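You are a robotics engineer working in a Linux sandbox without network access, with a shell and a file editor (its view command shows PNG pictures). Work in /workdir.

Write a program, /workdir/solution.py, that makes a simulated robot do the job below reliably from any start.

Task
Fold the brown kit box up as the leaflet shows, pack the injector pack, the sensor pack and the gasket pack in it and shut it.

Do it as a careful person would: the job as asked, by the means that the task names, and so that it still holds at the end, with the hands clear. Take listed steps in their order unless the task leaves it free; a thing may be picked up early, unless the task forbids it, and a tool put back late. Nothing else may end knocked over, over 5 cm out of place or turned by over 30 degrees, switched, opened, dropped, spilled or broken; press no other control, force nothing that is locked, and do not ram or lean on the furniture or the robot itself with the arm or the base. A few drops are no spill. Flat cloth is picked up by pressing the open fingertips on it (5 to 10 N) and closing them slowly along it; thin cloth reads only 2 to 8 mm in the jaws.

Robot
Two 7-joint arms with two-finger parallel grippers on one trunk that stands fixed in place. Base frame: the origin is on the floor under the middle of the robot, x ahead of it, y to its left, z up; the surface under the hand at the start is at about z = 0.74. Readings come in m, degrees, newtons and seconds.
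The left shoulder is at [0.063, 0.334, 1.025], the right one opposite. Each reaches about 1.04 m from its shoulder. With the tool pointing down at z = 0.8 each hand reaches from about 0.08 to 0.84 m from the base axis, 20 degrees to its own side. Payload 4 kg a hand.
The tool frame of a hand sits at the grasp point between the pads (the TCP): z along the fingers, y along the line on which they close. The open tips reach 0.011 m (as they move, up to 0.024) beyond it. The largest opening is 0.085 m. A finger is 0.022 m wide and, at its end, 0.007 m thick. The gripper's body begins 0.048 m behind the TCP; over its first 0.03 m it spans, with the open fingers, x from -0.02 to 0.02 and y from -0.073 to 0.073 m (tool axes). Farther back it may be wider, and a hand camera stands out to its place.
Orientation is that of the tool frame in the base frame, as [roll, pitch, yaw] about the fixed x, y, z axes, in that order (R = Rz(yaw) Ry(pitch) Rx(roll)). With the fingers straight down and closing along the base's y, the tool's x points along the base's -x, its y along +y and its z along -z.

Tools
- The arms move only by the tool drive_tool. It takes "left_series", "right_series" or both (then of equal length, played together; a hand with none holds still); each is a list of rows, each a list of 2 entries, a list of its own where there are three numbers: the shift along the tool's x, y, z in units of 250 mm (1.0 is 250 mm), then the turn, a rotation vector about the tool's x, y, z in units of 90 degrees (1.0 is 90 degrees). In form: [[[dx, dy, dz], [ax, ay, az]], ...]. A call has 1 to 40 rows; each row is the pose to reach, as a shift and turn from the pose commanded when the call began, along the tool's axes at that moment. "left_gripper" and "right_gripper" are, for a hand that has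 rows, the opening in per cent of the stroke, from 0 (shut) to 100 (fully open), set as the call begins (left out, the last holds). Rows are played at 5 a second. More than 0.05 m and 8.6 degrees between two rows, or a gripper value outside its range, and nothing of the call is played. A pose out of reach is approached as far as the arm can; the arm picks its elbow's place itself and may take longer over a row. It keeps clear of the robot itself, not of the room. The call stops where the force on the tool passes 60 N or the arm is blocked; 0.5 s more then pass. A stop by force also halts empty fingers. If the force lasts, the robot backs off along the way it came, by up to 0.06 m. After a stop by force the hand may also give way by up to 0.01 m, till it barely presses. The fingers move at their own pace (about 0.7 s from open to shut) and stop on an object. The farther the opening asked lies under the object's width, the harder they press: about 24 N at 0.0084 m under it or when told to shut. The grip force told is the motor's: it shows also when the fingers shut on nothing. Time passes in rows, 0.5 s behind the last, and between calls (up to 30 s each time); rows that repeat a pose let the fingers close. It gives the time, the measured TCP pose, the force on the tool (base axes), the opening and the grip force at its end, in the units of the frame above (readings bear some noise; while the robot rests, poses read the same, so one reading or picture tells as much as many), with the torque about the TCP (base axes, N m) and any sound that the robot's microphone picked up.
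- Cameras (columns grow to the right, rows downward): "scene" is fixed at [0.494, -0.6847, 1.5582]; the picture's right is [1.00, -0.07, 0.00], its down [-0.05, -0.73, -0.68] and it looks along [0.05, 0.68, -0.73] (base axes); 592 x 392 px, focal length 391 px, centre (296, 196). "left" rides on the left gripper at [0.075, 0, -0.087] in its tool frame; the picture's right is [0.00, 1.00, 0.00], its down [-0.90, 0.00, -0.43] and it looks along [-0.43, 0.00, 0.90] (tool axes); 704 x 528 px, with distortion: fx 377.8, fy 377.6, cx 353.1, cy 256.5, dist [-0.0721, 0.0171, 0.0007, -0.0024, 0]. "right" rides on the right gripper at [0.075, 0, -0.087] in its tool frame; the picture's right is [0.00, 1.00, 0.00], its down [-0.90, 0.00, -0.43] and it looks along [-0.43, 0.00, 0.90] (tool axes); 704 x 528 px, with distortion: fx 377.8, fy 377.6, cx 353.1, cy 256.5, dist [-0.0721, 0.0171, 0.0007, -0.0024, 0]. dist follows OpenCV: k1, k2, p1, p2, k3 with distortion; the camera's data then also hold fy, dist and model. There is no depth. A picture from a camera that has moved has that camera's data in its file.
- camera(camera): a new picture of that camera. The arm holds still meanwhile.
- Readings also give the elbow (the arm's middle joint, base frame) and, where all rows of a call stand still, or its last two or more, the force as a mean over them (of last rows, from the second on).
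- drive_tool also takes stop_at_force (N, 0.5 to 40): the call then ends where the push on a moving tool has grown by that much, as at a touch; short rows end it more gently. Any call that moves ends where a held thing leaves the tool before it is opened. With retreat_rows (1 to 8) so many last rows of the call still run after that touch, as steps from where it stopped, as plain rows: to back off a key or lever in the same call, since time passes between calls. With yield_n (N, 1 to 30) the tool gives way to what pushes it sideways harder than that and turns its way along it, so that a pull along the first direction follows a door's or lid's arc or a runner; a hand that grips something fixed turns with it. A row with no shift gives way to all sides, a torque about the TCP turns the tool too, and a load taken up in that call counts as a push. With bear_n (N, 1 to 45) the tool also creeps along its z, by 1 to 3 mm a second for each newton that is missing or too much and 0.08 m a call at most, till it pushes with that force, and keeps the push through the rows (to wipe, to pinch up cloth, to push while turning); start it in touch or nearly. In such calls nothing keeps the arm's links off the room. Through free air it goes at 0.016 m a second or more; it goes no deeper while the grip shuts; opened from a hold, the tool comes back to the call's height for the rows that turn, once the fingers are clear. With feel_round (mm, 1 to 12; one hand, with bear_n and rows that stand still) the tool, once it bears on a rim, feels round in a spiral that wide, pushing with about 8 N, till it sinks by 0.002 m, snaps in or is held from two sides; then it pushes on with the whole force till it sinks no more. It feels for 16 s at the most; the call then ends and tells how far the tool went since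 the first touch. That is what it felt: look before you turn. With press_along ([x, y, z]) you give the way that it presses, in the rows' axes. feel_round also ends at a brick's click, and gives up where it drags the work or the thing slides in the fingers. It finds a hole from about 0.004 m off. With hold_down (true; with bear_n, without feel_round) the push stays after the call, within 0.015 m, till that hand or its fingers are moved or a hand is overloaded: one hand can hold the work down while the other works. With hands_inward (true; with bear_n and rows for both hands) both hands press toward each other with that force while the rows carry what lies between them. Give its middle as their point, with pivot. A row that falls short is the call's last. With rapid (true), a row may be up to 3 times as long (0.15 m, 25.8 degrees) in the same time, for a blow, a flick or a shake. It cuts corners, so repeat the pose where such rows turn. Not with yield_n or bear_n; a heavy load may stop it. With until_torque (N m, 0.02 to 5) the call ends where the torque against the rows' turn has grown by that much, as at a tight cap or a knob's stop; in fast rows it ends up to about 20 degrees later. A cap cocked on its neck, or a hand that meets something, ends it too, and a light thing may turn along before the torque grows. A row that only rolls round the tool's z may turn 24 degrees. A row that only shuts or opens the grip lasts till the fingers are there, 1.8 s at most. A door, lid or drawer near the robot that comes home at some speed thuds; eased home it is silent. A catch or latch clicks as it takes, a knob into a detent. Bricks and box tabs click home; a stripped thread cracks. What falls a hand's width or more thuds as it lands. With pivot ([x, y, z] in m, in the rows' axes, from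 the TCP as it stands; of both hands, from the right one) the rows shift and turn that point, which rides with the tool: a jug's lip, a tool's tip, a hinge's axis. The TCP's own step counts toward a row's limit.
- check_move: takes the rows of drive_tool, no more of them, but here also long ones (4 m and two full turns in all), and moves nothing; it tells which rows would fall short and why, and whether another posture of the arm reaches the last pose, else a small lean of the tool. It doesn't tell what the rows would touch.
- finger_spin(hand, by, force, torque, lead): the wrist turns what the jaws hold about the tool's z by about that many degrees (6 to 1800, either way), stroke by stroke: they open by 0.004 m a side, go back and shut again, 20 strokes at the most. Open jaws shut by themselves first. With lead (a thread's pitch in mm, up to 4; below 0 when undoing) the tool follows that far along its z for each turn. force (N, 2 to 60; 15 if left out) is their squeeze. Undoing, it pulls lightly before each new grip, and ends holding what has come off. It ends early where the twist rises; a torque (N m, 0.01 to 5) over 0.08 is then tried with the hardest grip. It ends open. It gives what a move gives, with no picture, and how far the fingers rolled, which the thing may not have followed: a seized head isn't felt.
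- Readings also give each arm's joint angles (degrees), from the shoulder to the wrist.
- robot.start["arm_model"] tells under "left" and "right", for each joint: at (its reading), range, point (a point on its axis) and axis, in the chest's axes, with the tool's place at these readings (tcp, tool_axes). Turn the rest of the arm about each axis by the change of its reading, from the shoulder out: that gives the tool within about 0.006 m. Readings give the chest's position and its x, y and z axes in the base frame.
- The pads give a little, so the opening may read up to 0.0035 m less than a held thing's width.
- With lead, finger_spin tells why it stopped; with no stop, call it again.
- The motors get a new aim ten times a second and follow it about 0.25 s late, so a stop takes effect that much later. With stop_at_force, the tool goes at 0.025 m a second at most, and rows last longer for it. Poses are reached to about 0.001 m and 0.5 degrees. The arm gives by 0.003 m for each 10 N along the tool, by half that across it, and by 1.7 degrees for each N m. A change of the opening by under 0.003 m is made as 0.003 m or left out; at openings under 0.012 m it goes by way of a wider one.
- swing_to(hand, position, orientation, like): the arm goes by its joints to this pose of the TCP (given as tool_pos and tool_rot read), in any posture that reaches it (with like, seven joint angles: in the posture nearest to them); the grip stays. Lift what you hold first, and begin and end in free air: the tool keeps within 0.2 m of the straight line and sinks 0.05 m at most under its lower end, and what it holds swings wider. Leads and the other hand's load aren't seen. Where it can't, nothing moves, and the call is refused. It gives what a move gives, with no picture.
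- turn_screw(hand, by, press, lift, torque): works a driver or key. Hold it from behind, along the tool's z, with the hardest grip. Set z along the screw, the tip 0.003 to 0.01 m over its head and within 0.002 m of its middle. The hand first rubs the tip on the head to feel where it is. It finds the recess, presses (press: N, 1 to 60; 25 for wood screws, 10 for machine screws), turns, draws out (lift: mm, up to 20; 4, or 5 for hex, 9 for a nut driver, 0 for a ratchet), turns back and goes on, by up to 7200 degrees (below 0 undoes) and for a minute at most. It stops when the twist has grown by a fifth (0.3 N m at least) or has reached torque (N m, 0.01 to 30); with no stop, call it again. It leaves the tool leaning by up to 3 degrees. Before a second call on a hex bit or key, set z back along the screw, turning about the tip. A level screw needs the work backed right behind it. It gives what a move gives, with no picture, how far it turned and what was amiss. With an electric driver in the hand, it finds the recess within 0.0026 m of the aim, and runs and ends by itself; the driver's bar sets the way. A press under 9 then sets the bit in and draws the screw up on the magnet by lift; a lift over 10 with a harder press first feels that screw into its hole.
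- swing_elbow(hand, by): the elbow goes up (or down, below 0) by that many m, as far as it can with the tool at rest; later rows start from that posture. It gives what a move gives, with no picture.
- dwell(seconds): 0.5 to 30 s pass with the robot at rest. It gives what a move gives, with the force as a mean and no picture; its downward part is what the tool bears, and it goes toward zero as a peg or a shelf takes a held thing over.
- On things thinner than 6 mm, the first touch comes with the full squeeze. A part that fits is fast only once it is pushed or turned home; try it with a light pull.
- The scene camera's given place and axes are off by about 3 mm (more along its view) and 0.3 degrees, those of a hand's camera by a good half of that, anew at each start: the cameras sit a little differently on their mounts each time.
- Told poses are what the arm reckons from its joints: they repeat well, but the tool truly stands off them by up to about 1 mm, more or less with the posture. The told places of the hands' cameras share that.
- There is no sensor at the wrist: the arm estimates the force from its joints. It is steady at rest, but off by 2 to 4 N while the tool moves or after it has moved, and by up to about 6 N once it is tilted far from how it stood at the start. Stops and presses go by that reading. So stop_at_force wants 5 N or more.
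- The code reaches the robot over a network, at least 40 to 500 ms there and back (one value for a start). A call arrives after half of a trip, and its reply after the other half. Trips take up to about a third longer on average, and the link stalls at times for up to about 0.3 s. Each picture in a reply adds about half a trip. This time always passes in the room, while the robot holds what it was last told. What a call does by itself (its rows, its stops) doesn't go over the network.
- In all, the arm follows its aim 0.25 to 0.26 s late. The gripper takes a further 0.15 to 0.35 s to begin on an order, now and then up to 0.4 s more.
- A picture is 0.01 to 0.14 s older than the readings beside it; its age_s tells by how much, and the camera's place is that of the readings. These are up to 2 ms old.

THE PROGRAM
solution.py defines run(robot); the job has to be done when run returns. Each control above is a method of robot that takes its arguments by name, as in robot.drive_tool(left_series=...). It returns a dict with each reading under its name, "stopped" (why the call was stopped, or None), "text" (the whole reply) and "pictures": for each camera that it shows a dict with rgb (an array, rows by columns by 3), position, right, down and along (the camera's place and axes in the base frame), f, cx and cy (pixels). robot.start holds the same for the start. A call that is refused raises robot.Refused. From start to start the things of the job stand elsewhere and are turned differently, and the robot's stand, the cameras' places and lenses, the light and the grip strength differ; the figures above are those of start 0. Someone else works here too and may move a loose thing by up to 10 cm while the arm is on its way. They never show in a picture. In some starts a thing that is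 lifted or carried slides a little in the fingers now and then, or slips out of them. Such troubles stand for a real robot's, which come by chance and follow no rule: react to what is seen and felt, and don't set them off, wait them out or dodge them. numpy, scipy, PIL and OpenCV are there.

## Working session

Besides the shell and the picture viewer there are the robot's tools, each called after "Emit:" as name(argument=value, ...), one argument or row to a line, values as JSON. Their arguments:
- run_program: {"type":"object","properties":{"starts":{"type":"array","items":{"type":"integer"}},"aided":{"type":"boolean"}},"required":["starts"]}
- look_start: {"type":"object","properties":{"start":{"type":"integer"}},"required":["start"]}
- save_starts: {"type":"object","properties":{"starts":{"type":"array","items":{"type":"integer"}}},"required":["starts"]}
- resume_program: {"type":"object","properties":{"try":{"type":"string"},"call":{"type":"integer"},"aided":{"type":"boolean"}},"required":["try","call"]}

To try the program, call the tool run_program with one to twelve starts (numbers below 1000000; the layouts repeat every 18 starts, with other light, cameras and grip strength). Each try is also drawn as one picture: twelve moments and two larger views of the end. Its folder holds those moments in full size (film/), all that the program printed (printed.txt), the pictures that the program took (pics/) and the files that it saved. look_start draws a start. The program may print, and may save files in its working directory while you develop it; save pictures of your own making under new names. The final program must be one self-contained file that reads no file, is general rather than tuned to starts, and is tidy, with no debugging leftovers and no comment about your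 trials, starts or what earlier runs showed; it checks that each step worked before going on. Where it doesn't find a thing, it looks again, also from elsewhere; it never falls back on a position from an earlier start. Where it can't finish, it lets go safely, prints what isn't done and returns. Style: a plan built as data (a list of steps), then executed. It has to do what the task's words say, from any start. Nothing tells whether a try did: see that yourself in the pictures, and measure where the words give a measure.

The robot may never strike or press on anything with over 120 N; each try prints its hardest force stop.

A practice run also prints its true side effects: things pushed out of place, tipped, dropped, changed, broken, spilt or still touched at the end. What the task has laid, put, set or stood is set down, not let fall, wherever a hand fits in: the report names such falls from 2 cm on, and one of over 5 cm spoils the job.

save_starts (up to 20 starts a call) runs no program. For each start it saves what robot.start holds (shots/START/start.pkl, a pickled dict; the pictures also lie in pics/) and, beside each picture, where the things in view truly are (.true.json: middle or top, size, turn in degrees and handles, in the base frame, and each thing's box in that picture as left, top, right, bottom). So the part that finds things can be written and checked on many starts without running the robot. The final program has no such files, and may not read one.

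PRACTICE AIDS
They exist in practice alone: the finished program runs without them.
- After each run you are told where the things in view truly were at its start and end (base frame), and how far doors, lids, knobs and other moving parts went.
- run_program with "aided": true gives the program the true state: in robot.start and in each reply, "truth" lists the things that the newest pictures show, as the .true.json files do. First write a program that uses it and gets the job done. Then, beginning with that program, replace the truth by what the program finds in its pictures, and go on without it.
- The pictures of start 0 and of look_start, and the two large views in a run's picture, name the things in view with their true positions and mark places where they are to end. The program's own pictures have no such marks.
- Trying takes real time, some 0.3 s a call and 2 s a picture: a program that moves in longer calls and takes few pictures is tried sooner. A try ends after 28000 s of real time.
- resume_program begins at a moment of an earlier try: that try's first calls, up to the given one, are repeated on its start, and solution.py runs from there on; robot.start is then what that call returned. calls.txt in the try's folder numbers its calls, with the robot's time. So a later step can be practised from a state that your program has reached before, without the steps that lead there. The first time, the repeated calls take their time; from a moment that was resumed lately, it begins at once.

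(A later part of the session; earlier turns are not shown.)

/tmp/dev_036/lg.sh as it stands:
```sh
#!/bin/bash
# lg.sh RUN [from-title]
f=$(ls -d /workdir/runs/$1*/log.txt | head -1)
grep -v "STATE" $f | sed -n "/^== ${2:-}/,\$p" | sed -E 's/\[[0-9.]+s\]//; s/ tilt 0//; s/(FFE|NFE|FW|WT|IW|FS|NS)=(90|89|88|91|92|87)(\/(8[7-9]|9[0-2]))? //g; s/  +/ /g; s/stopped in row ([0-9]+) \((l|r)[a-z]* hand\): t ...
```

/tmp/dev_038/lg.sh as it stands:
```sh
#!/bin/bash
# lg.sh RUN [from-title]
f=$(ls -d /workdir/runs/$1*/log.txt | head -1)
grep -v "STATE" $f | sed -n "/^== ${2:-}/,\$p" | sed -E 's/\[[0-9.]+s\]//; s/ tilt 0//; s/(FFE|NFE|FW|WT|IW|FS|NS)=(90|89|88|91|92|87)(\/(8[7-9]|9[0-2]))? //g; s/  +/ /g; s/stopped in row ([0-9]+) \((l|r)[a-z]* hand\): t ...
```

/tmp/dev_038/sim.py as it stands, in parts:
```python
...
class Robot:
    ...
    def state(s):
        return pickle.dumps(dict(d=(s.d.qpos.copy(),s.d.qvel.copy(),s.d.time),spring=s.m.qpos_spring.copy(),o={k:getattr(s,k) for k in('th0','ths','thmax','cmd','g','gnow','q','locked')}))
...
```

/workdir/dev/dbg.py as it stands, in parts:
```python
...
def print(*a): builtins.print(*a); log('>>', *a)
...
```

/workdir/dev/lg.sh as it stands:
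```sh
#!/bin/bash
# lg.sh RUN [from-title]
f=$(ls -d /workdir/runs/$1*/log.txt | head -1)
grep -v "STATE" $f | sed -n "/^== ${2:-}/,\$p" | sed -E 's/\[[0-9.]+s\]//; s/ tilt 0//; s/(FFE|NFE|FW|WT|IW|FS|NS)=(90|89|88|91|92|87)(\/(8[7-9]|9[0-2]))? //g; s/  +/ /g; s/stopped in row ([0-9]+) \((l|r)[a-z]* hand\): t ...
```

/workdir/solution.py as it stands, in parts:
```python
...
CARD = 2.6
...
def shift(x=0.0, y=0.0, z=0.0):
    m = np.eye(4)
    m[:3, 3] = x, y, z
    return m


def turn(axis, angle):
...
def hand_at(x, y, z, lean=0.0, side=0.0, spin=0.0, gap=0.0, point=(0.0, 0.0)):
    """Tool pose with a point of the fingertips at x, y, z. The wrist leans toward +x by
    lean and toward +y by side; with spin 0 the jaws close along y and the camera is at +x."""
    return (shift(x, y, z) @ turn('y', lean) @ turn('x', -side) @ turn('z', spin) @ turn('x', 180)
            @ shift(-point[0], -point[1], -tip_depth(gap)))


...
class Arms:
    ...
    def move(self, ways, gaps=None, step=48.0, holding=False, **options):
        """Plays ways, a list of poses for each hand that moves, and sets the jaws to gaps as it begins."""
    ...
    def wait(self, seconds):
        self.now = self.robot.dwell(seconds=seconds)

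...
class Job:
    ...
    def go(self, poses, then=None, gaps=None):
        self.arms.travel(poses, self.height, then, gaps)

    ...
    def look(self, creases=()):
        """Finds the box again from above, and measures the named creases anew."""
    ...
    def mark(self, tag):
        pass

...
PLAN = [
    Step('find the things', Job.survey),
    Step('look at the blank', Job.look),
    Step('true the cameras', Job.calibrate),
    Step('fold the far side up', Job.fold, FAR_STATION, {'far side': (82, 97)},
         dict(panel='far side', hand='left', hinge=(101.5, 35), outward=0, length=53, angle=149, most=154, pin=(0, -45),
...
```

```bash
cd /workdir; dev/lg.sh 040_start30 | cut -c1-170
```

```text
== find the things #0 t=0 edge=None
 packs inj [840.1 422.4] e[-3.9 1.4 -2. ]
 fit #7 t=22 0.97 at (221,133,-3.7) err (-3.1,2.2,0.3) 
 fit #7 t=22 0.98 at (221,133,-3.8) err (-2.9,2.2,0.2) 
 fit #7 t=22 0.97 at (221,133,-3.8) err (-3.1,2.2,0.2) 
== look at the blank #7 t=22 edge=400.0
 fit #12 t=35 0.87 at (222,132,-3.8) err (-2.2,1.4,0.2) 
== true the cameras #12 t=35 edge=400.0
 fit #15 t=37 0.94 at (222,132,-4.0) err (-1.9,1.4,0.0) 
 fit #15 t=37 0.94 at (222,132,-3.8) err (-1.5,1.4,0.2) 
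 fit #18 t=42 0.92 at (222,131,-4.1) err (-1.7,-0.5,-0.1) 
 fit #18 t=42 0.93 at (223,133,-3.8) err (-1.4,2.1,0.2) 
 [623. 132.1 0.4 -2.7 2.6 -0.1 -1.2 0.9] [0.8] #18 t=42 box [ 2.3 -1.3] -0.2 l[0 1 1]g85.3 r[ 0 2 -2]g85.3
 fit #22 t=50 0.95 at (223,132,-3.8) err (-0.7,1.4,0.2) 
== fold the far side up #22 t=50 edge=400.0
 fit #28 t=64 0.92 at (144,120,-2.0) err (0.0,0.4,-0.0) 
 fit #33 t=74 0.91 at (52,121,-0.7) err (-0.5,0.7,0.3) 
 set #35 t=85 FS=31 box [-2.5 0.3] 1.8 tilt 1 l[9 4 0]g0.0 r[-3 -2 21]g86.8
 folded #40 t=97 FBE=-48 FFE=-46 FS=152 box [-3.5 1.3] 1.8 l[11 1 9]g0.0 r[-4 -1 21]g86.8
 ! #41 held-left r10
 fit #45 t=106 0.89 at (47,121,0.8) err (-0.6,0.4,-0.2) FFE=-23/-22 FBE=-22/-24 
== crease the far wing #45 t=106 edge=402.0
 set #47 t=118 FBE=-23 FWG=36 box [ 3.6 -2.5] -1.8 tilt 1 l[-1 3 23]g86.8 r[ 9 -4 -1]g0.0
 folded #49 t=125 FBE=-23 FWG=164 box [ 3.6 -2.5] -1.8 l[-2 2 23]g86.8 r[4 0 3]g0.0
 ! #50 held-left l10
 fit #54 t=134 0.90 at (51,121,-0.7) err (-0.3,0.6,0.3) FFE=-22/-22 FBE=-22/-23 FWG=95/95 
== fold the near side up #54 t=134 edge=402.0
 fit #59 t=146 0.92 at (122,100,-0.4) err (0.5,0.6,0.6) FFE=-22/-22 FBE=-22/-23 FWG=95/95 
 set #60 t=152 FBE=-23 FFE=-22 box [-0.5 -0.6] -0.6 l[-3 4 21]g0.0 r[0 1 2]g0.0
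 folded #65 t=166 FBE=-23 FFE=-22 NBE=-37 NFE=-37 NS=149 box [ 5.5 -1.6] 1.4 l[ 2 2 18]g0.0 r[-2 1 15]g0.0
 fit #69 t=174 0.92 at (124,100,1.3) err (-0.5,0.6,0.3) FFE=-24/-22 FBE=-22/-23 NFE=-16/-17 NBE=-18/-16 FWG=95/95 
== crease the near wing #69 t=174 edge=402.0
 set #70 t=182 FBE=-23 FWG=95 NBE=-16 NFE=-17 box [ 0.5 -0.6] -0.3 l[2 2 2]g0.0 r[-5 -2 18]g0.0
 folded #72 t=192 FBE=-23 FWG=95 NBE=-16 NFE=-17 NWG=166 box [6.5 0.2] -0.3 l[-2 -1 7]g0.0 r[ 0 -2 16]g0.0
 fit #76 t=200 0.93 at (130,100,0.4) err (-0.3,1.4,0.4) FFE=-23/-22 FBE=-22/-23 NFE=-17/-17 NBE=-17/-16 FWG=95/95 NWG=96 
== turn two ears in #76 t=200 edge=402.0
 fit #81 t=212 0.93 at (117,99,0.0) err (-0.7,1.3,0.0) FFE=-23/-22 FBE=-22/-23 NFE=-17/-17 NBE=-18/-16 FWG=94/95 NWG=96 
 shut #84 t=223 FBE=-22 FFE=-22 FWG=95 NFE=-16 box [ 0.7 -1.3] 0.0 l[0 1 2]g2.7 r[0 0 0]g2.7
 folded #86 t=233 FBE=152 FFE=-22 FS=86 FWG=95 NBE=-16 NFE=152 box [-0.3 0.7] -1.0 l[5 5 3]g3.2 r[-6 -4 1]g3.2
 fit #92 t=244 0.91 at (119,99,0.0) err (-0.2,1.0,0.0) FFE=-23/-22 FBE=89/88 NBE=-18/-16 FWG=95/95 NWG=96 
== turn the other ears in #92 t=244 edge=402.0
 shut #95 t=256 FBE=88 FFE=-22 NBE=-17 NWG=96 box [ 0.2 -1. ] 0.0 l[-1 0 2]g3.2 r[1 1 2]g2.7
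 folded #97 t=265 FBE=88 FFE=154 NBE=150 NWG=96 box [2.2 2. ] 2.0 l[-6 3 4]g2.7 r[6 0 0]g3.2
 off #101 right [-0.3 -0.4 1.7] 0.4
 fit #102 t=274 0.92 at (120,99,0.0) err (0.3,1.3,0.0) FFE=93/89 FBE=89/88 NBE=89/87 FWG=95/95 NWG=96 
== crease the tuck flap #102 t=274 edge=402.0
 fit #107 t=288 0.89 at (56,65,0.0) err (0.5,1.4,0.0) FFE=93/89 FBE=88/88 NBE=89/87 FWG=96/95 NWG=95 
 set #108 t=296 FBE=88 FWG=95 NBE=87 NWG=96 box [-0.5 -1.4] 0.0 l[-4 3 18]g0.0 r[2 1 1]g0.0
 folded #110 t=304 FBE=88 FWG=95 F=101 NBE=87 NWG=96 box [5.5 0.6] 0.0 l[ 0 4 16]g0.0 r[ 0 -3 0]g0.0
 fit #114 t=311 0.91 at (61,66,-0.5) err (-0.3,0.3,0.5) FBE=89/88 NBE=89/87 FWG=95/95 NWG=96 F=61 
== fold the front wall up #114 t=311 edge=402.0
 fit #119 t=323 0.91 at (55,94,-0.2) err (0.0,0.9,-0.2) FBE=90/88 NBE=90/87 FWG=95/95 NWG=97 F=62 
 set #120 t=332 FBE=88 NBE=87 box [-0. 0.1] 0.2 l[ 0 -1 2]g0.0 r[-4 -4 18]g0.0
 folded #122 t=342 FBE=88 IW=49 NBE=87 WT=98 box [1. 0.1] 0.2 l[-3 -5 10]g0.0 r[-2 -2 17]g0.0
 fit #126 t=349 0.93 at (53,94,-0.1) err (-1.0,-0.1,-0.1) FBE=90/88 NBE=91/87 FW=51/51 WT=56/56 IW=23/25 FWG=95/95 NWG=96 F=62 
== roll the inner wall in #126 t=349 edge=402.0
 set #127 t=357 FBE=88 FW=51 IW=27 NBE=87 WT=64 box [1. 0.1] 0.1 l[3 1 4]g46.0 r[-2 -3 15]g0.0
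 down #128 t=360 FBE=88 IW=33 NBE=87 WT=82 box [1. 0.1] 0.1 l[-1 1 4]g46.4 r[-2 -3 15]g0.0
 ! #129 held-left l4
 24 #131 t=365 FBE=88 IW=60 NBE=87 WT=97 box [1. 1.1] 0.1 l[0 3 9]g24.4 r[-4 -2 16]g0.0
 shut #133 t=369 FBE=88 IW=110 NBE=87 WT=70 box [ 2. -0.9] 0.1 l[-2 13 17]g10.4 r[-2 -3 15]g0.0
 open #136 t=377 FBE=88 IW=103 NBE=87 WT=76 box [ 2. -0.9] 0.1 l[1 1 1]g24.0 r[ 1 1 -1]g0.0
 ! #137 heard: click, click
 fit #141 t=392 0.90 at (58,94,-0.1) err (1.0,1.2,-0.1) FFE=108/90 FBE=89/88 NFE=86/90 NBE=89/87 FWG=96/95 NWG=96 F=61 
== take the front as locked #141 t=392 edge=402.0
== start the back wall #141 t=392 edge=402.0
 folded #143 t=402 BW=49 FBE=88 L=4 NBE=87 NWG=96 box [ 2. -1.2] 1.1 l[-1 0 21]g0.0 r[-5 -2 -2]g0.0
 fit #147 t=408 0.92 at (58,94,1.5) err (-0.5,1.2,0.5) FBE=89/88 NBE=90/87 BW=13 FWG=96/95 NWG=96/96 F=59/56 
== fold the back wall up #147 t=408 edge=402.0
 fit #155 t=424 0.95 at (131,51,0.3) err (-0.2,1.1,0.3) FBE=88/88 NBE=89/87 BW=11/13 FWG=96/95 NWG=96/96 F=59 
 up #160 t=443 BW=87 FBE=89 FWG=95 L=6 NBE=89 NWG=96 box [ 0.2 -0.1] -0.3 l[0 1 2]g9.6 r[ 0 -2 0]g0.0
 firm #160 t=443 BW=87 FBE=89 FWG=95 L=6 NBE=89 NWG=96 box [ 0.2 -0.1] -0.3 l[0 1 2]g9.6 r[ 0 -2 0]g0.0
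 fit #167 t=459 0.94 at (131,53,0.3) err (-0.2,1.6,0.3) FBE=88/88 NBE=89/87 BW=34/35 FWG=95/95 NWG=96/95 F=56/56 
== pack the injector pack #167 t=459 edge=402.0
 packs inj [841.5 420.9] e[-2.5 -0.1 -2.7]
 off #171 left [ 0.8 -0.2 1.6] 0.3
 packs inj [844.7 421.2] e[ 0.7 0.2 -0.7]
 held #175 t=476 BW=35 FWG=95 F=56 NWG=95 box [ 0.2 -1.6] -0.3 l[0 1 2]g39.2 r[0 2 1]g85.3
 ! #176 held-left l8
>> pack the injector pack: held-left l8
 fit #184 t=491 0.95 at (131,53,0.2) err (-0.2,1.6,0.2) FBE=89/88 NBE=89/87 BW=33/35 FWG=95/95 NWG=95/95 F=57/56 
 packs inj [750.3 492. ] e[ 0.3 1. -1. ]
 off #188 left [ 0.2 -0.1 1.9] 0.2
 packs inj [750.5 490.4] e[ 0.5 -0.6 0.3]
 held #192 t=511 BW=35 FBE=88 FWG=95 F=56 NWG=95 box [ 0.2 -1.6] -0.2 l[-1 1 1]g39.2 r[0 2 1]g85.3
 down #194 t=522 BW=35 FBE=88 NBE=87 box [ 0.2 -1.6] -0.2 l[0 0 3]g39.2 r[0 1 0]g85.3
 fit #198 t=528 0.94 at (131,53,0.2) err (-0.2,1.6,0.2) FBE=89/88 NBE=89 BW=33/35 FWG=95/95 NWG=95/95 F=57/56 
== pack the sensor pack #198 t=528 edge=402.0
 off #199 left [-0.5 0.4 -1.9] 0.1
 packs sen [659.6 431. ] e[ 0.6 -0. 0.1]
 held #203 t=540 BW=35 FWG=95 F=56 NWG=95 box [ 0.2 -1.6] -0.2 l[1 0 1]g47.2 r[-1 1 1]g85.3
 down #205 t=550 BW=35 FBE=88 NBE=87 NWG=95 box [ 0.2 -1.6] -0.2 l[0 0 3]g47.2 r[-1 1 0]g85.3
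 fit #210 t=559 0.95 at (131,53,0.2) err (-0.2,1.6,0.2) FBE=89/88 NBE=88/87 BW=33/35 FWG=95/95 NWG=95/95 F=57/56 
== pack the gasket pack #210 t=559 edge=402.0
 packs gas [ 825. -274.7] e[-0. 1.3 -2.2]
 packs gas [ 825.5 -276.7] e[ 0.5 -0.7 -0.1]
 held #218 t=576 BW=35 FBE=88 FWG=95 F=56 box [ 0.2 -1.6] -0.2 l[-2 -1 2]g85.3 r[1 1 2]g50.8
 down #220 t=581 BW=35 FBE=88 FWG=95 F=56 NWG=95 box [ 0.2 -1.6] -0.2 l[-2 -1 1]g85.3 r[-1 1 1]g50.8
 packs gas [ 712.1 -380.8] e[0.1 0.2 0. ]
 held #226 t=593 BW=35 FBE=88 FWG=95 F=56 NWG=95 box [ 0.2 -1.6] -0.2 l[-2 -1 2]g85.3 r[1 1 0]g51.2
 down #228 t=603 BW=35 FBE=88 FWG=95 NBE=87 box [ 0.2 -1.6] -0.2 l[-2 -1 1]g85.3 r[-1 1 2]g51.2
 fit #233 t=612 0.94 at (131,52,0.3) err (-0.2,1.3,0.3) FBE=89/88 NBE=89/87 BW=33/35 FWG=95/95 NWG=96/95 F=57/56 
== shut the lid #233 t=612 edge=402.0
 up #236 t=628 BW=90 FBE=90 FWG=95 L=3 NBE=90 NWG=95 box [ 0.2 -0.3] -0.3 l[-1 1 2]g60.4 r[ 0 -2 -1]g0.0
 lid #238 t=633 BW=90 FBE=90 F=56 L=57 NBE=90 NWG=95 box [1.2 1.7] 0.7 l[0 3 2]g60.4 r[ 1 -5 11]g0.0
 flap #239 t=637 BW=90 FBE=90 FWG=95 F=57 L=65 NBE=90 NWG=95 box [1.2 1.7] 0.7 l[ 1 -2 1]g40.4 r[ 2 -3 8]g0.0
 back #240 t=639 BW=90 FBE=90 F=58 L=65 NBE=90 NWG=95 box [1.2 1.7] 0.7 l[ 1 -2 2]g40.4 r[0 1 1]g0.0
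 push #241 t=642 BW=90 FBE=90 FWG=95 F=110 L=66 NBE=90 NWG=95 box [2.2 1.7] 0.7 l[0 4 4]g40.8 r[ 0 -6 0]g0.0
 in #242 t=644 BW=90 FBE=90 F=113 L=78 NBE=90 NWG=95 box [2.2 2.7] 0.7 l[0 2 3]g40.8 r[ 0 -5 0]g0.0
 off #243 t=645 BW=88 FBE=90 F=95 L=77 NBE=90 NWG=95 box [ 1.3 11.7] -0.3 l[ 1 -3 3]g40.4 r[1 0 0]g0.0
 down #244 t=648 BW=88 FBE=90 F=87 L=93 NBE=90 NWG=95 box [2.2 5.7] -0.3 l[3 0 8]g43.2 r[0 0 0]g0.0
 left #246 t=654 BW=88 FBE=90 F=87 L=93 NBE=90 NWG=95 box [2.2 5.7] -0.3 l[ 1 -1 1]g40.0 r[-1 1 0]g0.0
 wait #247 t=660 BW=88 FBE=90 F=87 L=93 NBE=90 NWG=95 box [2.2 5.7] -0.3 l[ 1 -1 0]g40.0 r[-1 0 0]g0.0
 fit #250 t=665 0.93 at (134,59,-0.0) err (0.5,1.0,-0.0) FBE=83/90 NBE=83/90 BW=88/88 L=95/93 FWG=99/95 NWG=99 F=87/87 
>> The box is folded, packed and shut.
```

View /workdir/runs/040_start30/film.png

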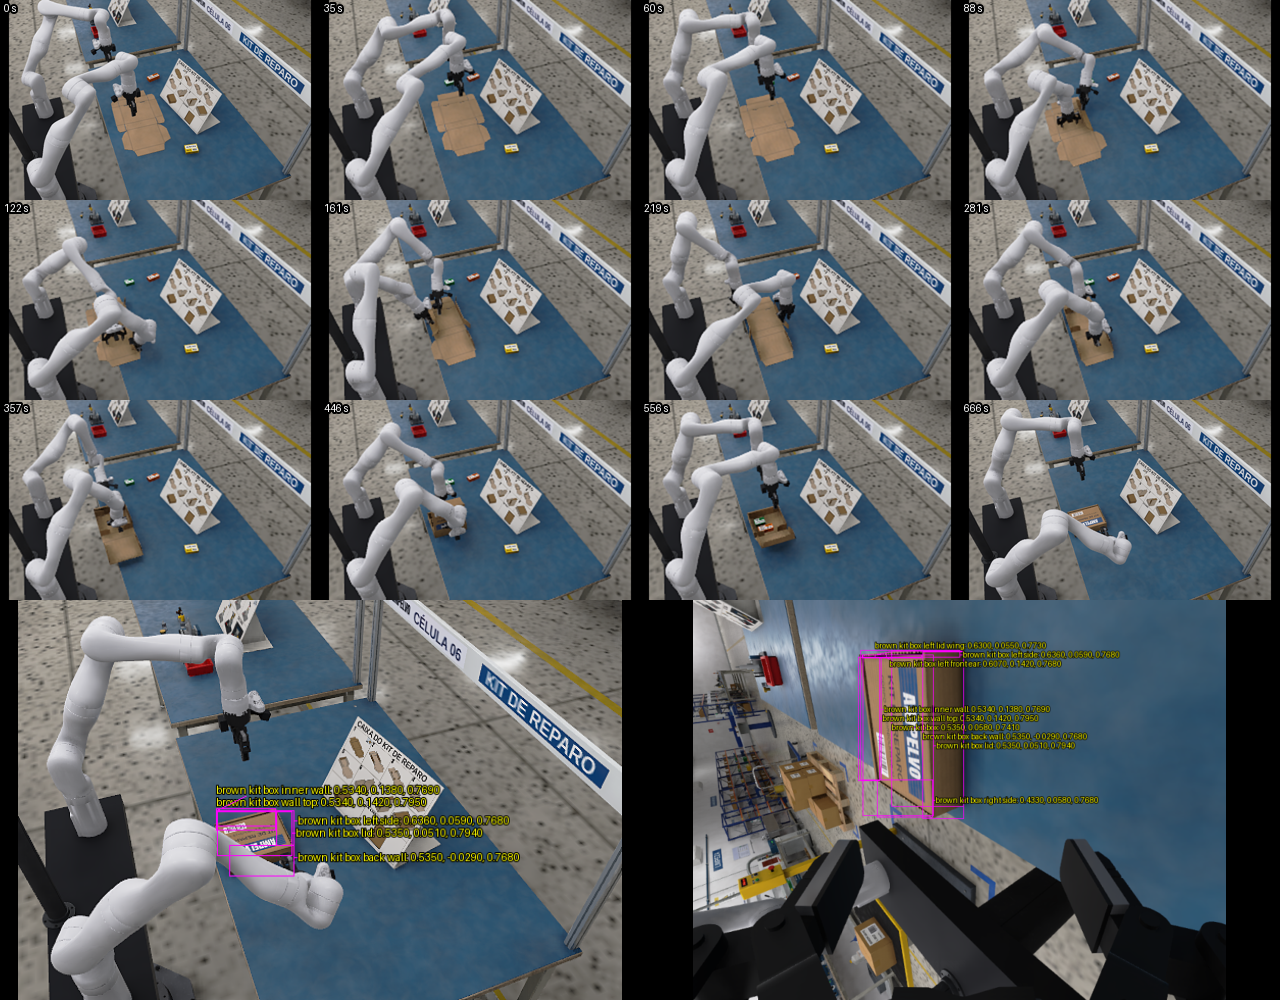

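```bash
cd /workdir; ls pics | head -30; python3 - <<'E'
import cv2,glob
fs=sorted(glob.glob('/workdir/runs/040_start21/pics/*.png'))[:4]; print(fs)
ims=[cv2.imread(f) for f in fs[:2]]
cv2.imwrite('/tmp/leaf.png',cv2.resize(cv2.hconcat(ims),None,fx=1.3,fy=1.3))
E
```

```text
['/workdir/runs/040_start21/pics/000_left.png', '/workdir/runs/040_start21/pics/000_right.png', '/workdir/runs/040_start21/pics/000_scene.png', '/workdir/runs/040_start21/pics/008_left.png']
```

View /tmp/leaf.png

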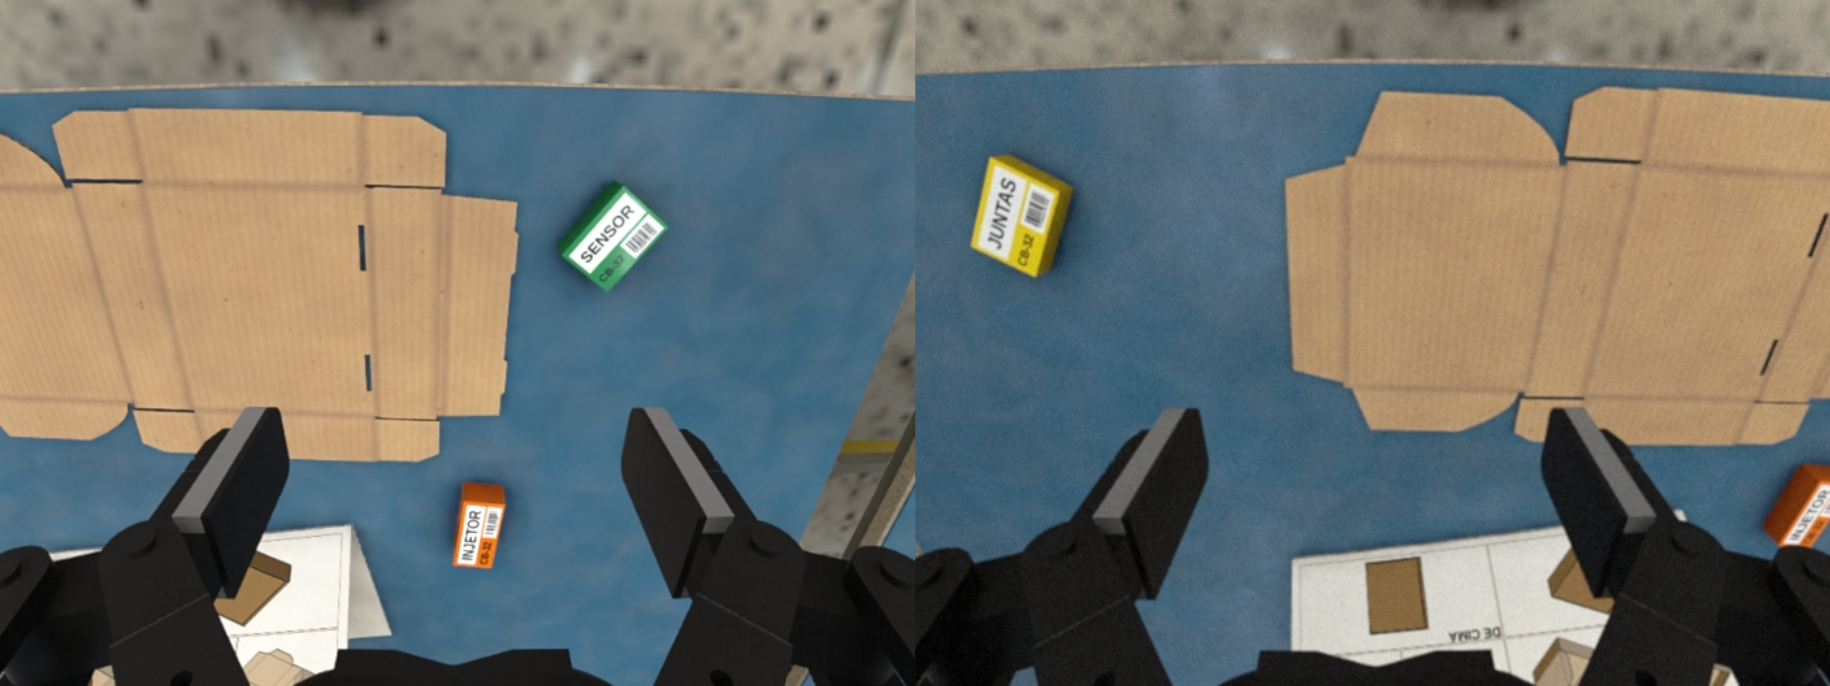

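```bash
cd /workdir; ls runs/040_start21/pics | head -8; ls /tmp/*leaf* /workdir/dev/*.png 2>/dev/null; python3 - <<'E'
import cv2,glob
fs=sorted(glob.glob('/workdir/runs/040_start21/pics/*.png'))[3:5]
ims=[cv2.imread(f) for f in fs]
cv2.imwrite('/tmp/leaf.png',cv2.resize(cv2.hconcat(ims),None,fx=1.3,fy=1.3))
E
```

```text
000_left.json
000_left.png
000_right.json
000_right.png
000_scene.json
000_scene.png
008_left.json
008_left.png
/tmp/leaf.png
```

View /tmp/leaf.png

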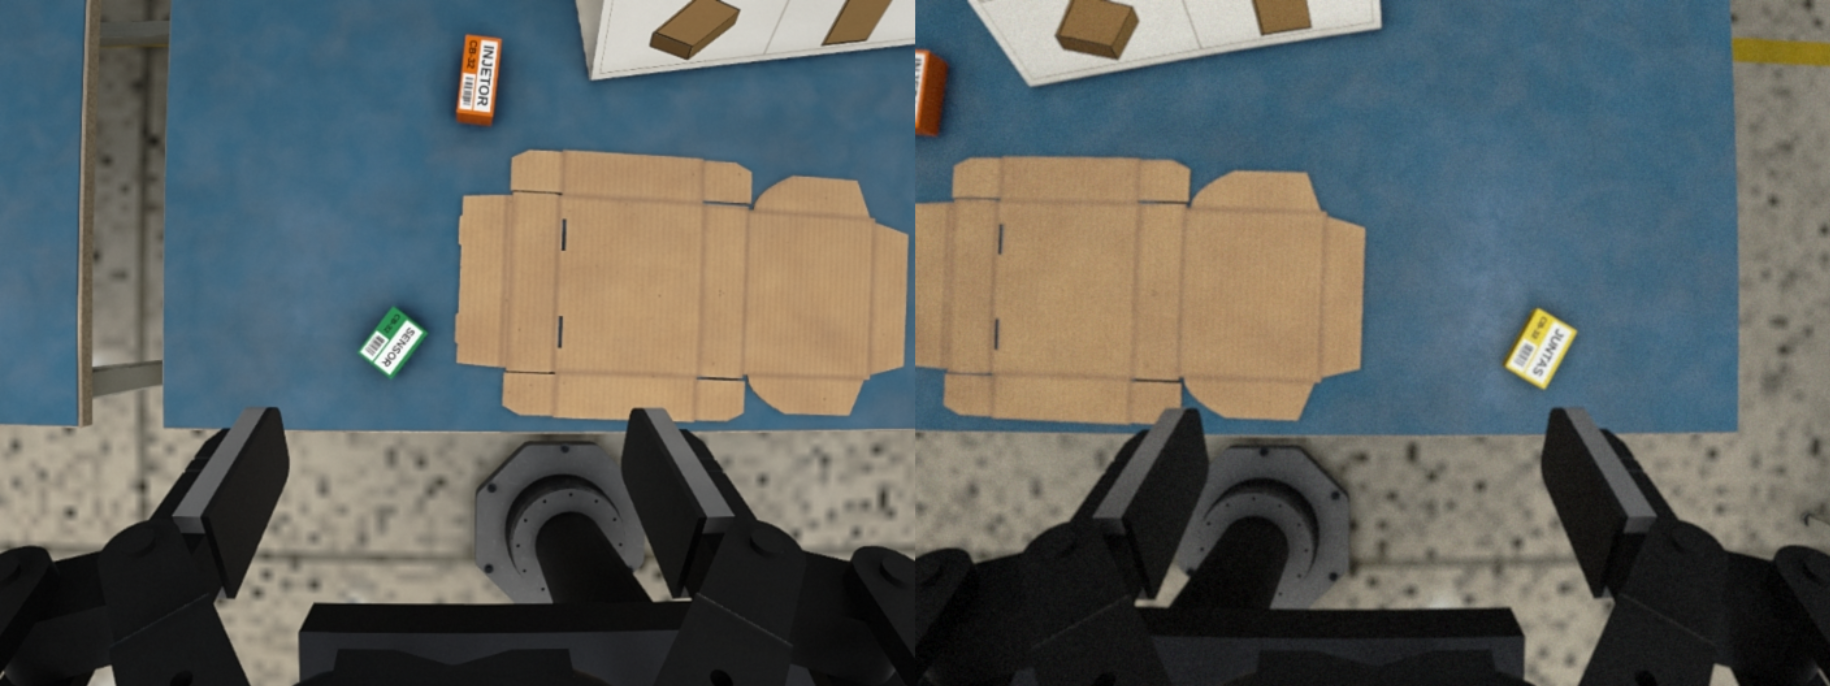

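```bash
cd /workdir; ls runs/001*/pics runs/002*/pics pics 2>/dev/null; python3 - <<'E'
import cv2,glob,numpy as np
fs=[f for f in sorted(glob.glob('/workdir/runs/00[12]*/pics/*.png')) if 'scene' not in f and '/000_' not in f]
ims=[cv2.resize(cv2.imread(f),(352,264)) for f in fs][:16]
for i,f in zip(ims,fs): cv2.putText(i,f[14:17]+f.split('/')[-1],(4,16),0,.5,(0,0,255),2)
while len(ims)%4: ims.append(ims[0]*0)
cv2.imwrite('/tmp/leaf.png',cv2.vconcat([cv2.hconcat(ims[i:i+4]) for i in range(0,len(ims),4)]))
E
```

```text
pics:

runs/002_start0/pics:
000_left.json
000_left.png
000_right.json
000_right.png
000_scene.json
000_scene.png
004_left.json
004_left.png
006_left.json
006_left.png
009_left.json
009_left.png
010_scene.json
010_scene.png
012_left.json
012_left.png
015_left.json
015_left.png
```

View /tmp/leaf.png

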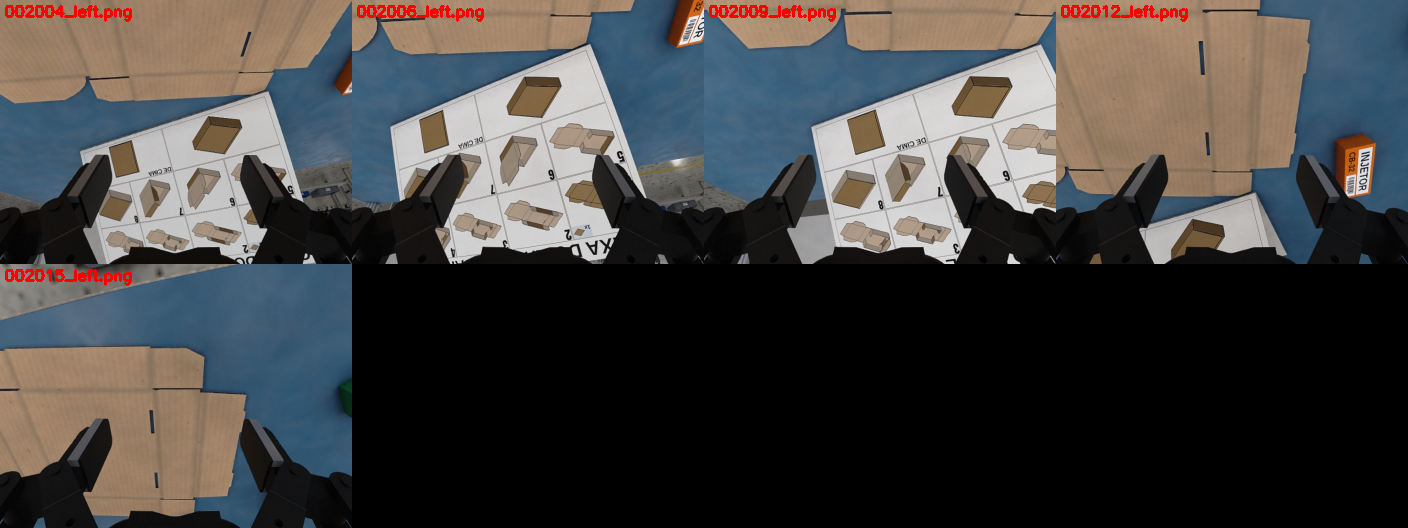

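```bash
cd /workdir; python3 - <<'E'
import cv2
a=cv2.imread('runs/002_start0/pics/006_left.png')[120:528,60:600][::-1,::-1]; b=cv2.imread('runs/002_start0/pics/009_left.png')[120:528,164:704][::-1,::-1]
cv2.imwrite('/tmp/leaf.png',cv2.resize(cv2.hconcat([a.copy(),b.copy()]),None,fx=1.7,fy=1.7,interpolation=cv2.INTER_CUBIC))
E
```

```text
(no output)
```

View /tmp/leaf.png

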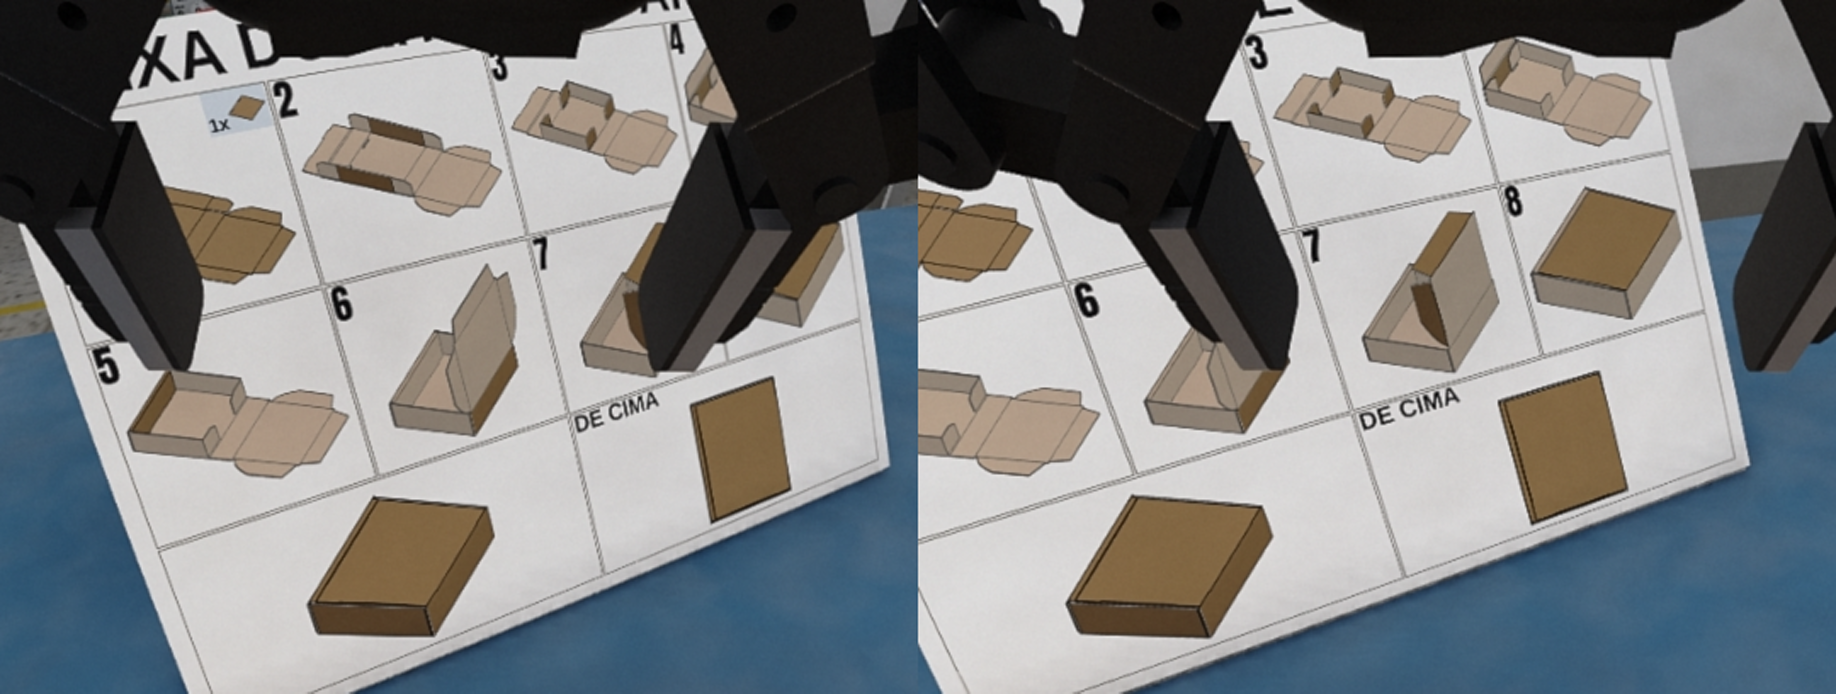

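```bash
cd /workdir; cp -r dev /tmp/dev_040; python3 dev/mk.py "resume=040_start21:pack the injector" "last=pack the injector pack"; cat >> solution.py <<'E'
def exp(s, name):
    arms = s.arms
    def on(a, h=0.0, lever=150):
        p = s.box @ shift(0, -86.5, 0) @ turn('x', -a) @ np.array([0, -lever, CARD, 1])
        return shift(*p[:3]) @ shift(z=h) @ turn('z', s.state['yaw']) @ hand_at(0, 0, 0, side=0)
    a0 = s.state['back wall']
    for k in range(3):
        s.go({'right': on(a0 + 3, 12)}, gaps={'right': 0})
        s.mark('over')
        for a in (a0 * .66, a0 * .33, 0):
            arms.move({'right': [on(a + 4), on(a)]}); s.mark(f'a{a:.0f}')
        arms.move({'right': [on(0, -7)]}); s.mark('pin')
        arms.wait(10); s.mark('wait')
        arms.move({'right': [on(a) for a in np.linspace(0, 40, 10)]}); s.mark('up')
        s.look(['back wall', 'lid']); a0 = s.state['back wall']
    raise SystemExit
for st in PLAN:
    if st.title == 'pack the injector pack': PLAN[PLAN.index(st)] = st._replace(action=exp)
E
```

```text
resume 040_start21 call 182
1199 lines
```

Emit:
resume_program(
  try="040_start21",
  call=182,
  aided=true,
)

```text
start 21: the program ran to its end; ended at 589 s after 127 calls; force stops 0; side effects: none; picture: runs/041_start21/film.png
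truly, at the start (base frame, m): brown kit box middle [0.572, 0.078, 0.741], turned 178.0 degrees; injector pack middle [0.804, 0.256, 0.753], turned 174.0 degrees; brown kit box inside top [0.572, 0.077, 0.743], turned 178.0 degrees; sensor pack middle [0.506, 0.35, 0.753], turned 143.0 degrees; gasket pack middle [0.504, -0.47, 0.75], turned 150.0 degrees; brown kit box right front ear middle [0.448, 0.195, 0.741], turned to -0.0 degrees (shut 90.0, open 0.0); brown kit box lid flap middle [0.562, -0.246, 0.741], turned to 0.0 degrees (shut 90.0, open 0.0); brown kit box right lid wing middle [0.447, -0.142, 0.741], turned to 0.0 degrees (shut 90.0, open 0.0); brown kit box wall top middle [0.577, 0.221, 0.741], turned to -0.0 degrees (shut 90.0, open 0.0); brown kit box lid middle [0.565, -0.143, 0.741], turned to 0.0 degrees (shut 90.0, open 0.0); brown kit box inner wall middle [0.578, 0.251, 0.741], turned to -0.0 degrees (shut 90.0, open 0.0); brown kit box front wall middle [0.576, 0.192, 0.741], turned to -0.0 degrees (shut 90.0, open 0.0); brown kit box right side middle [0.444, 0.083, 0.741], turned to 0.0 degrees (shut 90.0, open 0.0); brown kit box back wall middle [0.568, -0.035, 0.741], turned to -0.0 degrees (shut 90.0, open 0.0); brown kit box right back ear middle [0.441, -0.03, 0.741], turned to 0.0 degrees (shut 90.0, open 0.0); brown kit box left lid wing middle [0.682, -0.15, 0.741], turned to 0.0 degrees (shut 90.0, open 0.0)
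truly, at the end (base frame, m): brown kit box middle [0.531, 0.04, 0.782], turned 179.0 degrees; injector pack middle [0.804, 0.256, 0.753], turned 174.0 degrees; brown kit box inside top [0.531, 0.038, 0.783], turned 179.0 degrees; sensor pack middle [0.536, 0.44, 0.753], turned -180.0 degrees; gasket pack middle [0.504, -0.47, 0.75], turned 150.0 degrees
truly, parts that move: brown kit box right front ear turns from 90 (shut) to 0 (open) degrees: -0 at the start, -31.7 to 151.3 on the way, 89.6 at the end; brown kit box lid flap turns from 90 (shut) to 0 (open) degrees: 0 at the start, 0 to 99.7 on the way, 54.6 at the end; brown kit box right lid wing turns from 90 (shut) to 0 (open) degrees: 0 at the start, 0 to 165.3 on the way, 94.2 at the end; brown kit box wall top turns from 90 (shut) to 0 (open) degrees: -0 at the start, -0 to 98.6 on the way, 87.1 at the end; brown kit box lid turns from 90 (shut) to 0 (open) degrees: 0 at the start, -2.2 to 5.9 on the way, -0.5 at the end; brown kit box inner wall turns from 90 (shut) to 0 (open) degrees: -0 at the start, -0 to 111 on the way, 92.1 at the end; brown kit box front wall turns from 90 (shut) to 0 (open) degrees: -0 at the start, -0 to 90.5 on the way, 89.5 at the end; brown kit box right side turns from 90 (shut) to 0 (open) degrees: 0 at the start, 0 to 147.8 on the way, 89.2 at the end
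pack the injector pack: the box was not found
pack the injector pack: the box was not found
pack the injector pack: the box was not found
pack the injector pack: the box was not found
pack the injector pack: the box was not found
Stopped (pack the injector pack). Not done: pack the injector pack
```

```bash
cd /workdir; grep -v STATE runs/041*/log.txt | head -16 | cut -c1-200
```

```text
== pack the injector pack #182 t=417 edge=402.0
  over   #183 t=420 BW=33 FBE=88 FS=89 FWG=94 F=55 FW=90 NBE=87 NS=89 NWG=94 WT=87 box [-0.6 -0.1] -0.1 tilt 0 l[ 0 -1 -1]g85.3 r[-2  1  2]g0.0
  a22    #184 t=421 BW=28 FBE=88 FS=89 FWG=94 F=55 FW=90 L=-1 NBE=87 NS=89 NWG=94 WT=87 box [-0.6 -0.1] -0.1 tilt 7 l[-1 -1 -1]g85.3 r[-1  1  1]g0.0
  a11    #185 t=422 BW=28 FBE=87 FFE=90 FWG=94 F=55 FW=90 IW=92 L=-1 NBE=87 NWG=94 WT=87 box [-0.5 -4.1] -0.1 tilt 17 l[ 0 -1 -1]g85.3 r[-1  1  1]g0.0
  a0     #186 t=423 BW=28 FBE=87 FFE=90 FWG=94 F=55 FW=90 IW=92 NBE=86 NWG=94 WT=87 box [ -0.4 -11.1] -0.1 tilt 28 l[ 0 -1 -1]g85.3 r[-2  2  3]g0.0
  pin    #187 t=423 BW=29 FBE=87 FFE=90 FWG=94 F=55 FW=90 IW=92 NBE=86 NWG=94 WT=87 box [ -0.4 -11.1] -0.1 tilt 29 l[ 0 -1  0]g85.3 r[-6  1 14]g0.0
  wait   #188 t=434 BW=29 FBE=87 FFE=90 FWG=94 F=55 FW=90 IW=92 NBE=86 NWG=94 WT=87 box [ -0.4 -11.1] -0.1 tilt 29 l[ 0 -1 -1]g85.3 r[-6  1 14]g0.0
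  up     #189 t=437 BW=29 FBE=87 FS=89 FWG=94 F=55 FW=90 NBE=86 NS=89 NWG=94 WT=87 box [ -0.4 -11.1] -0.1 tilt 28 l[ 0 -1 -1]g85.3 r[-2  1 -1]g0.0
  fit    #192 NONE true (array([531.,  40.]), np.float64(-1.0))
  fit    #195 NONE true (array([531.,  40.]), np.float64(-1.0))
  fit    #198 NONE true (array([531.,  40.]), np.float64(-1.0))
  fit    #198 NONE true (array([531.,  40.]), np.float64(-1.0))
  fit    #198 NONE true (array([531.,  40.]), np.float64(-1.0))
  fit    #201 NONE true (array([531.,  40.]), np.float64(-1.0))
  fit    #201 NONE true (array([531.,  40.]), np.float64(-1.0))
  fit    #201 NONE true (array([531.,  40.]), np.float64(-1.0))
```

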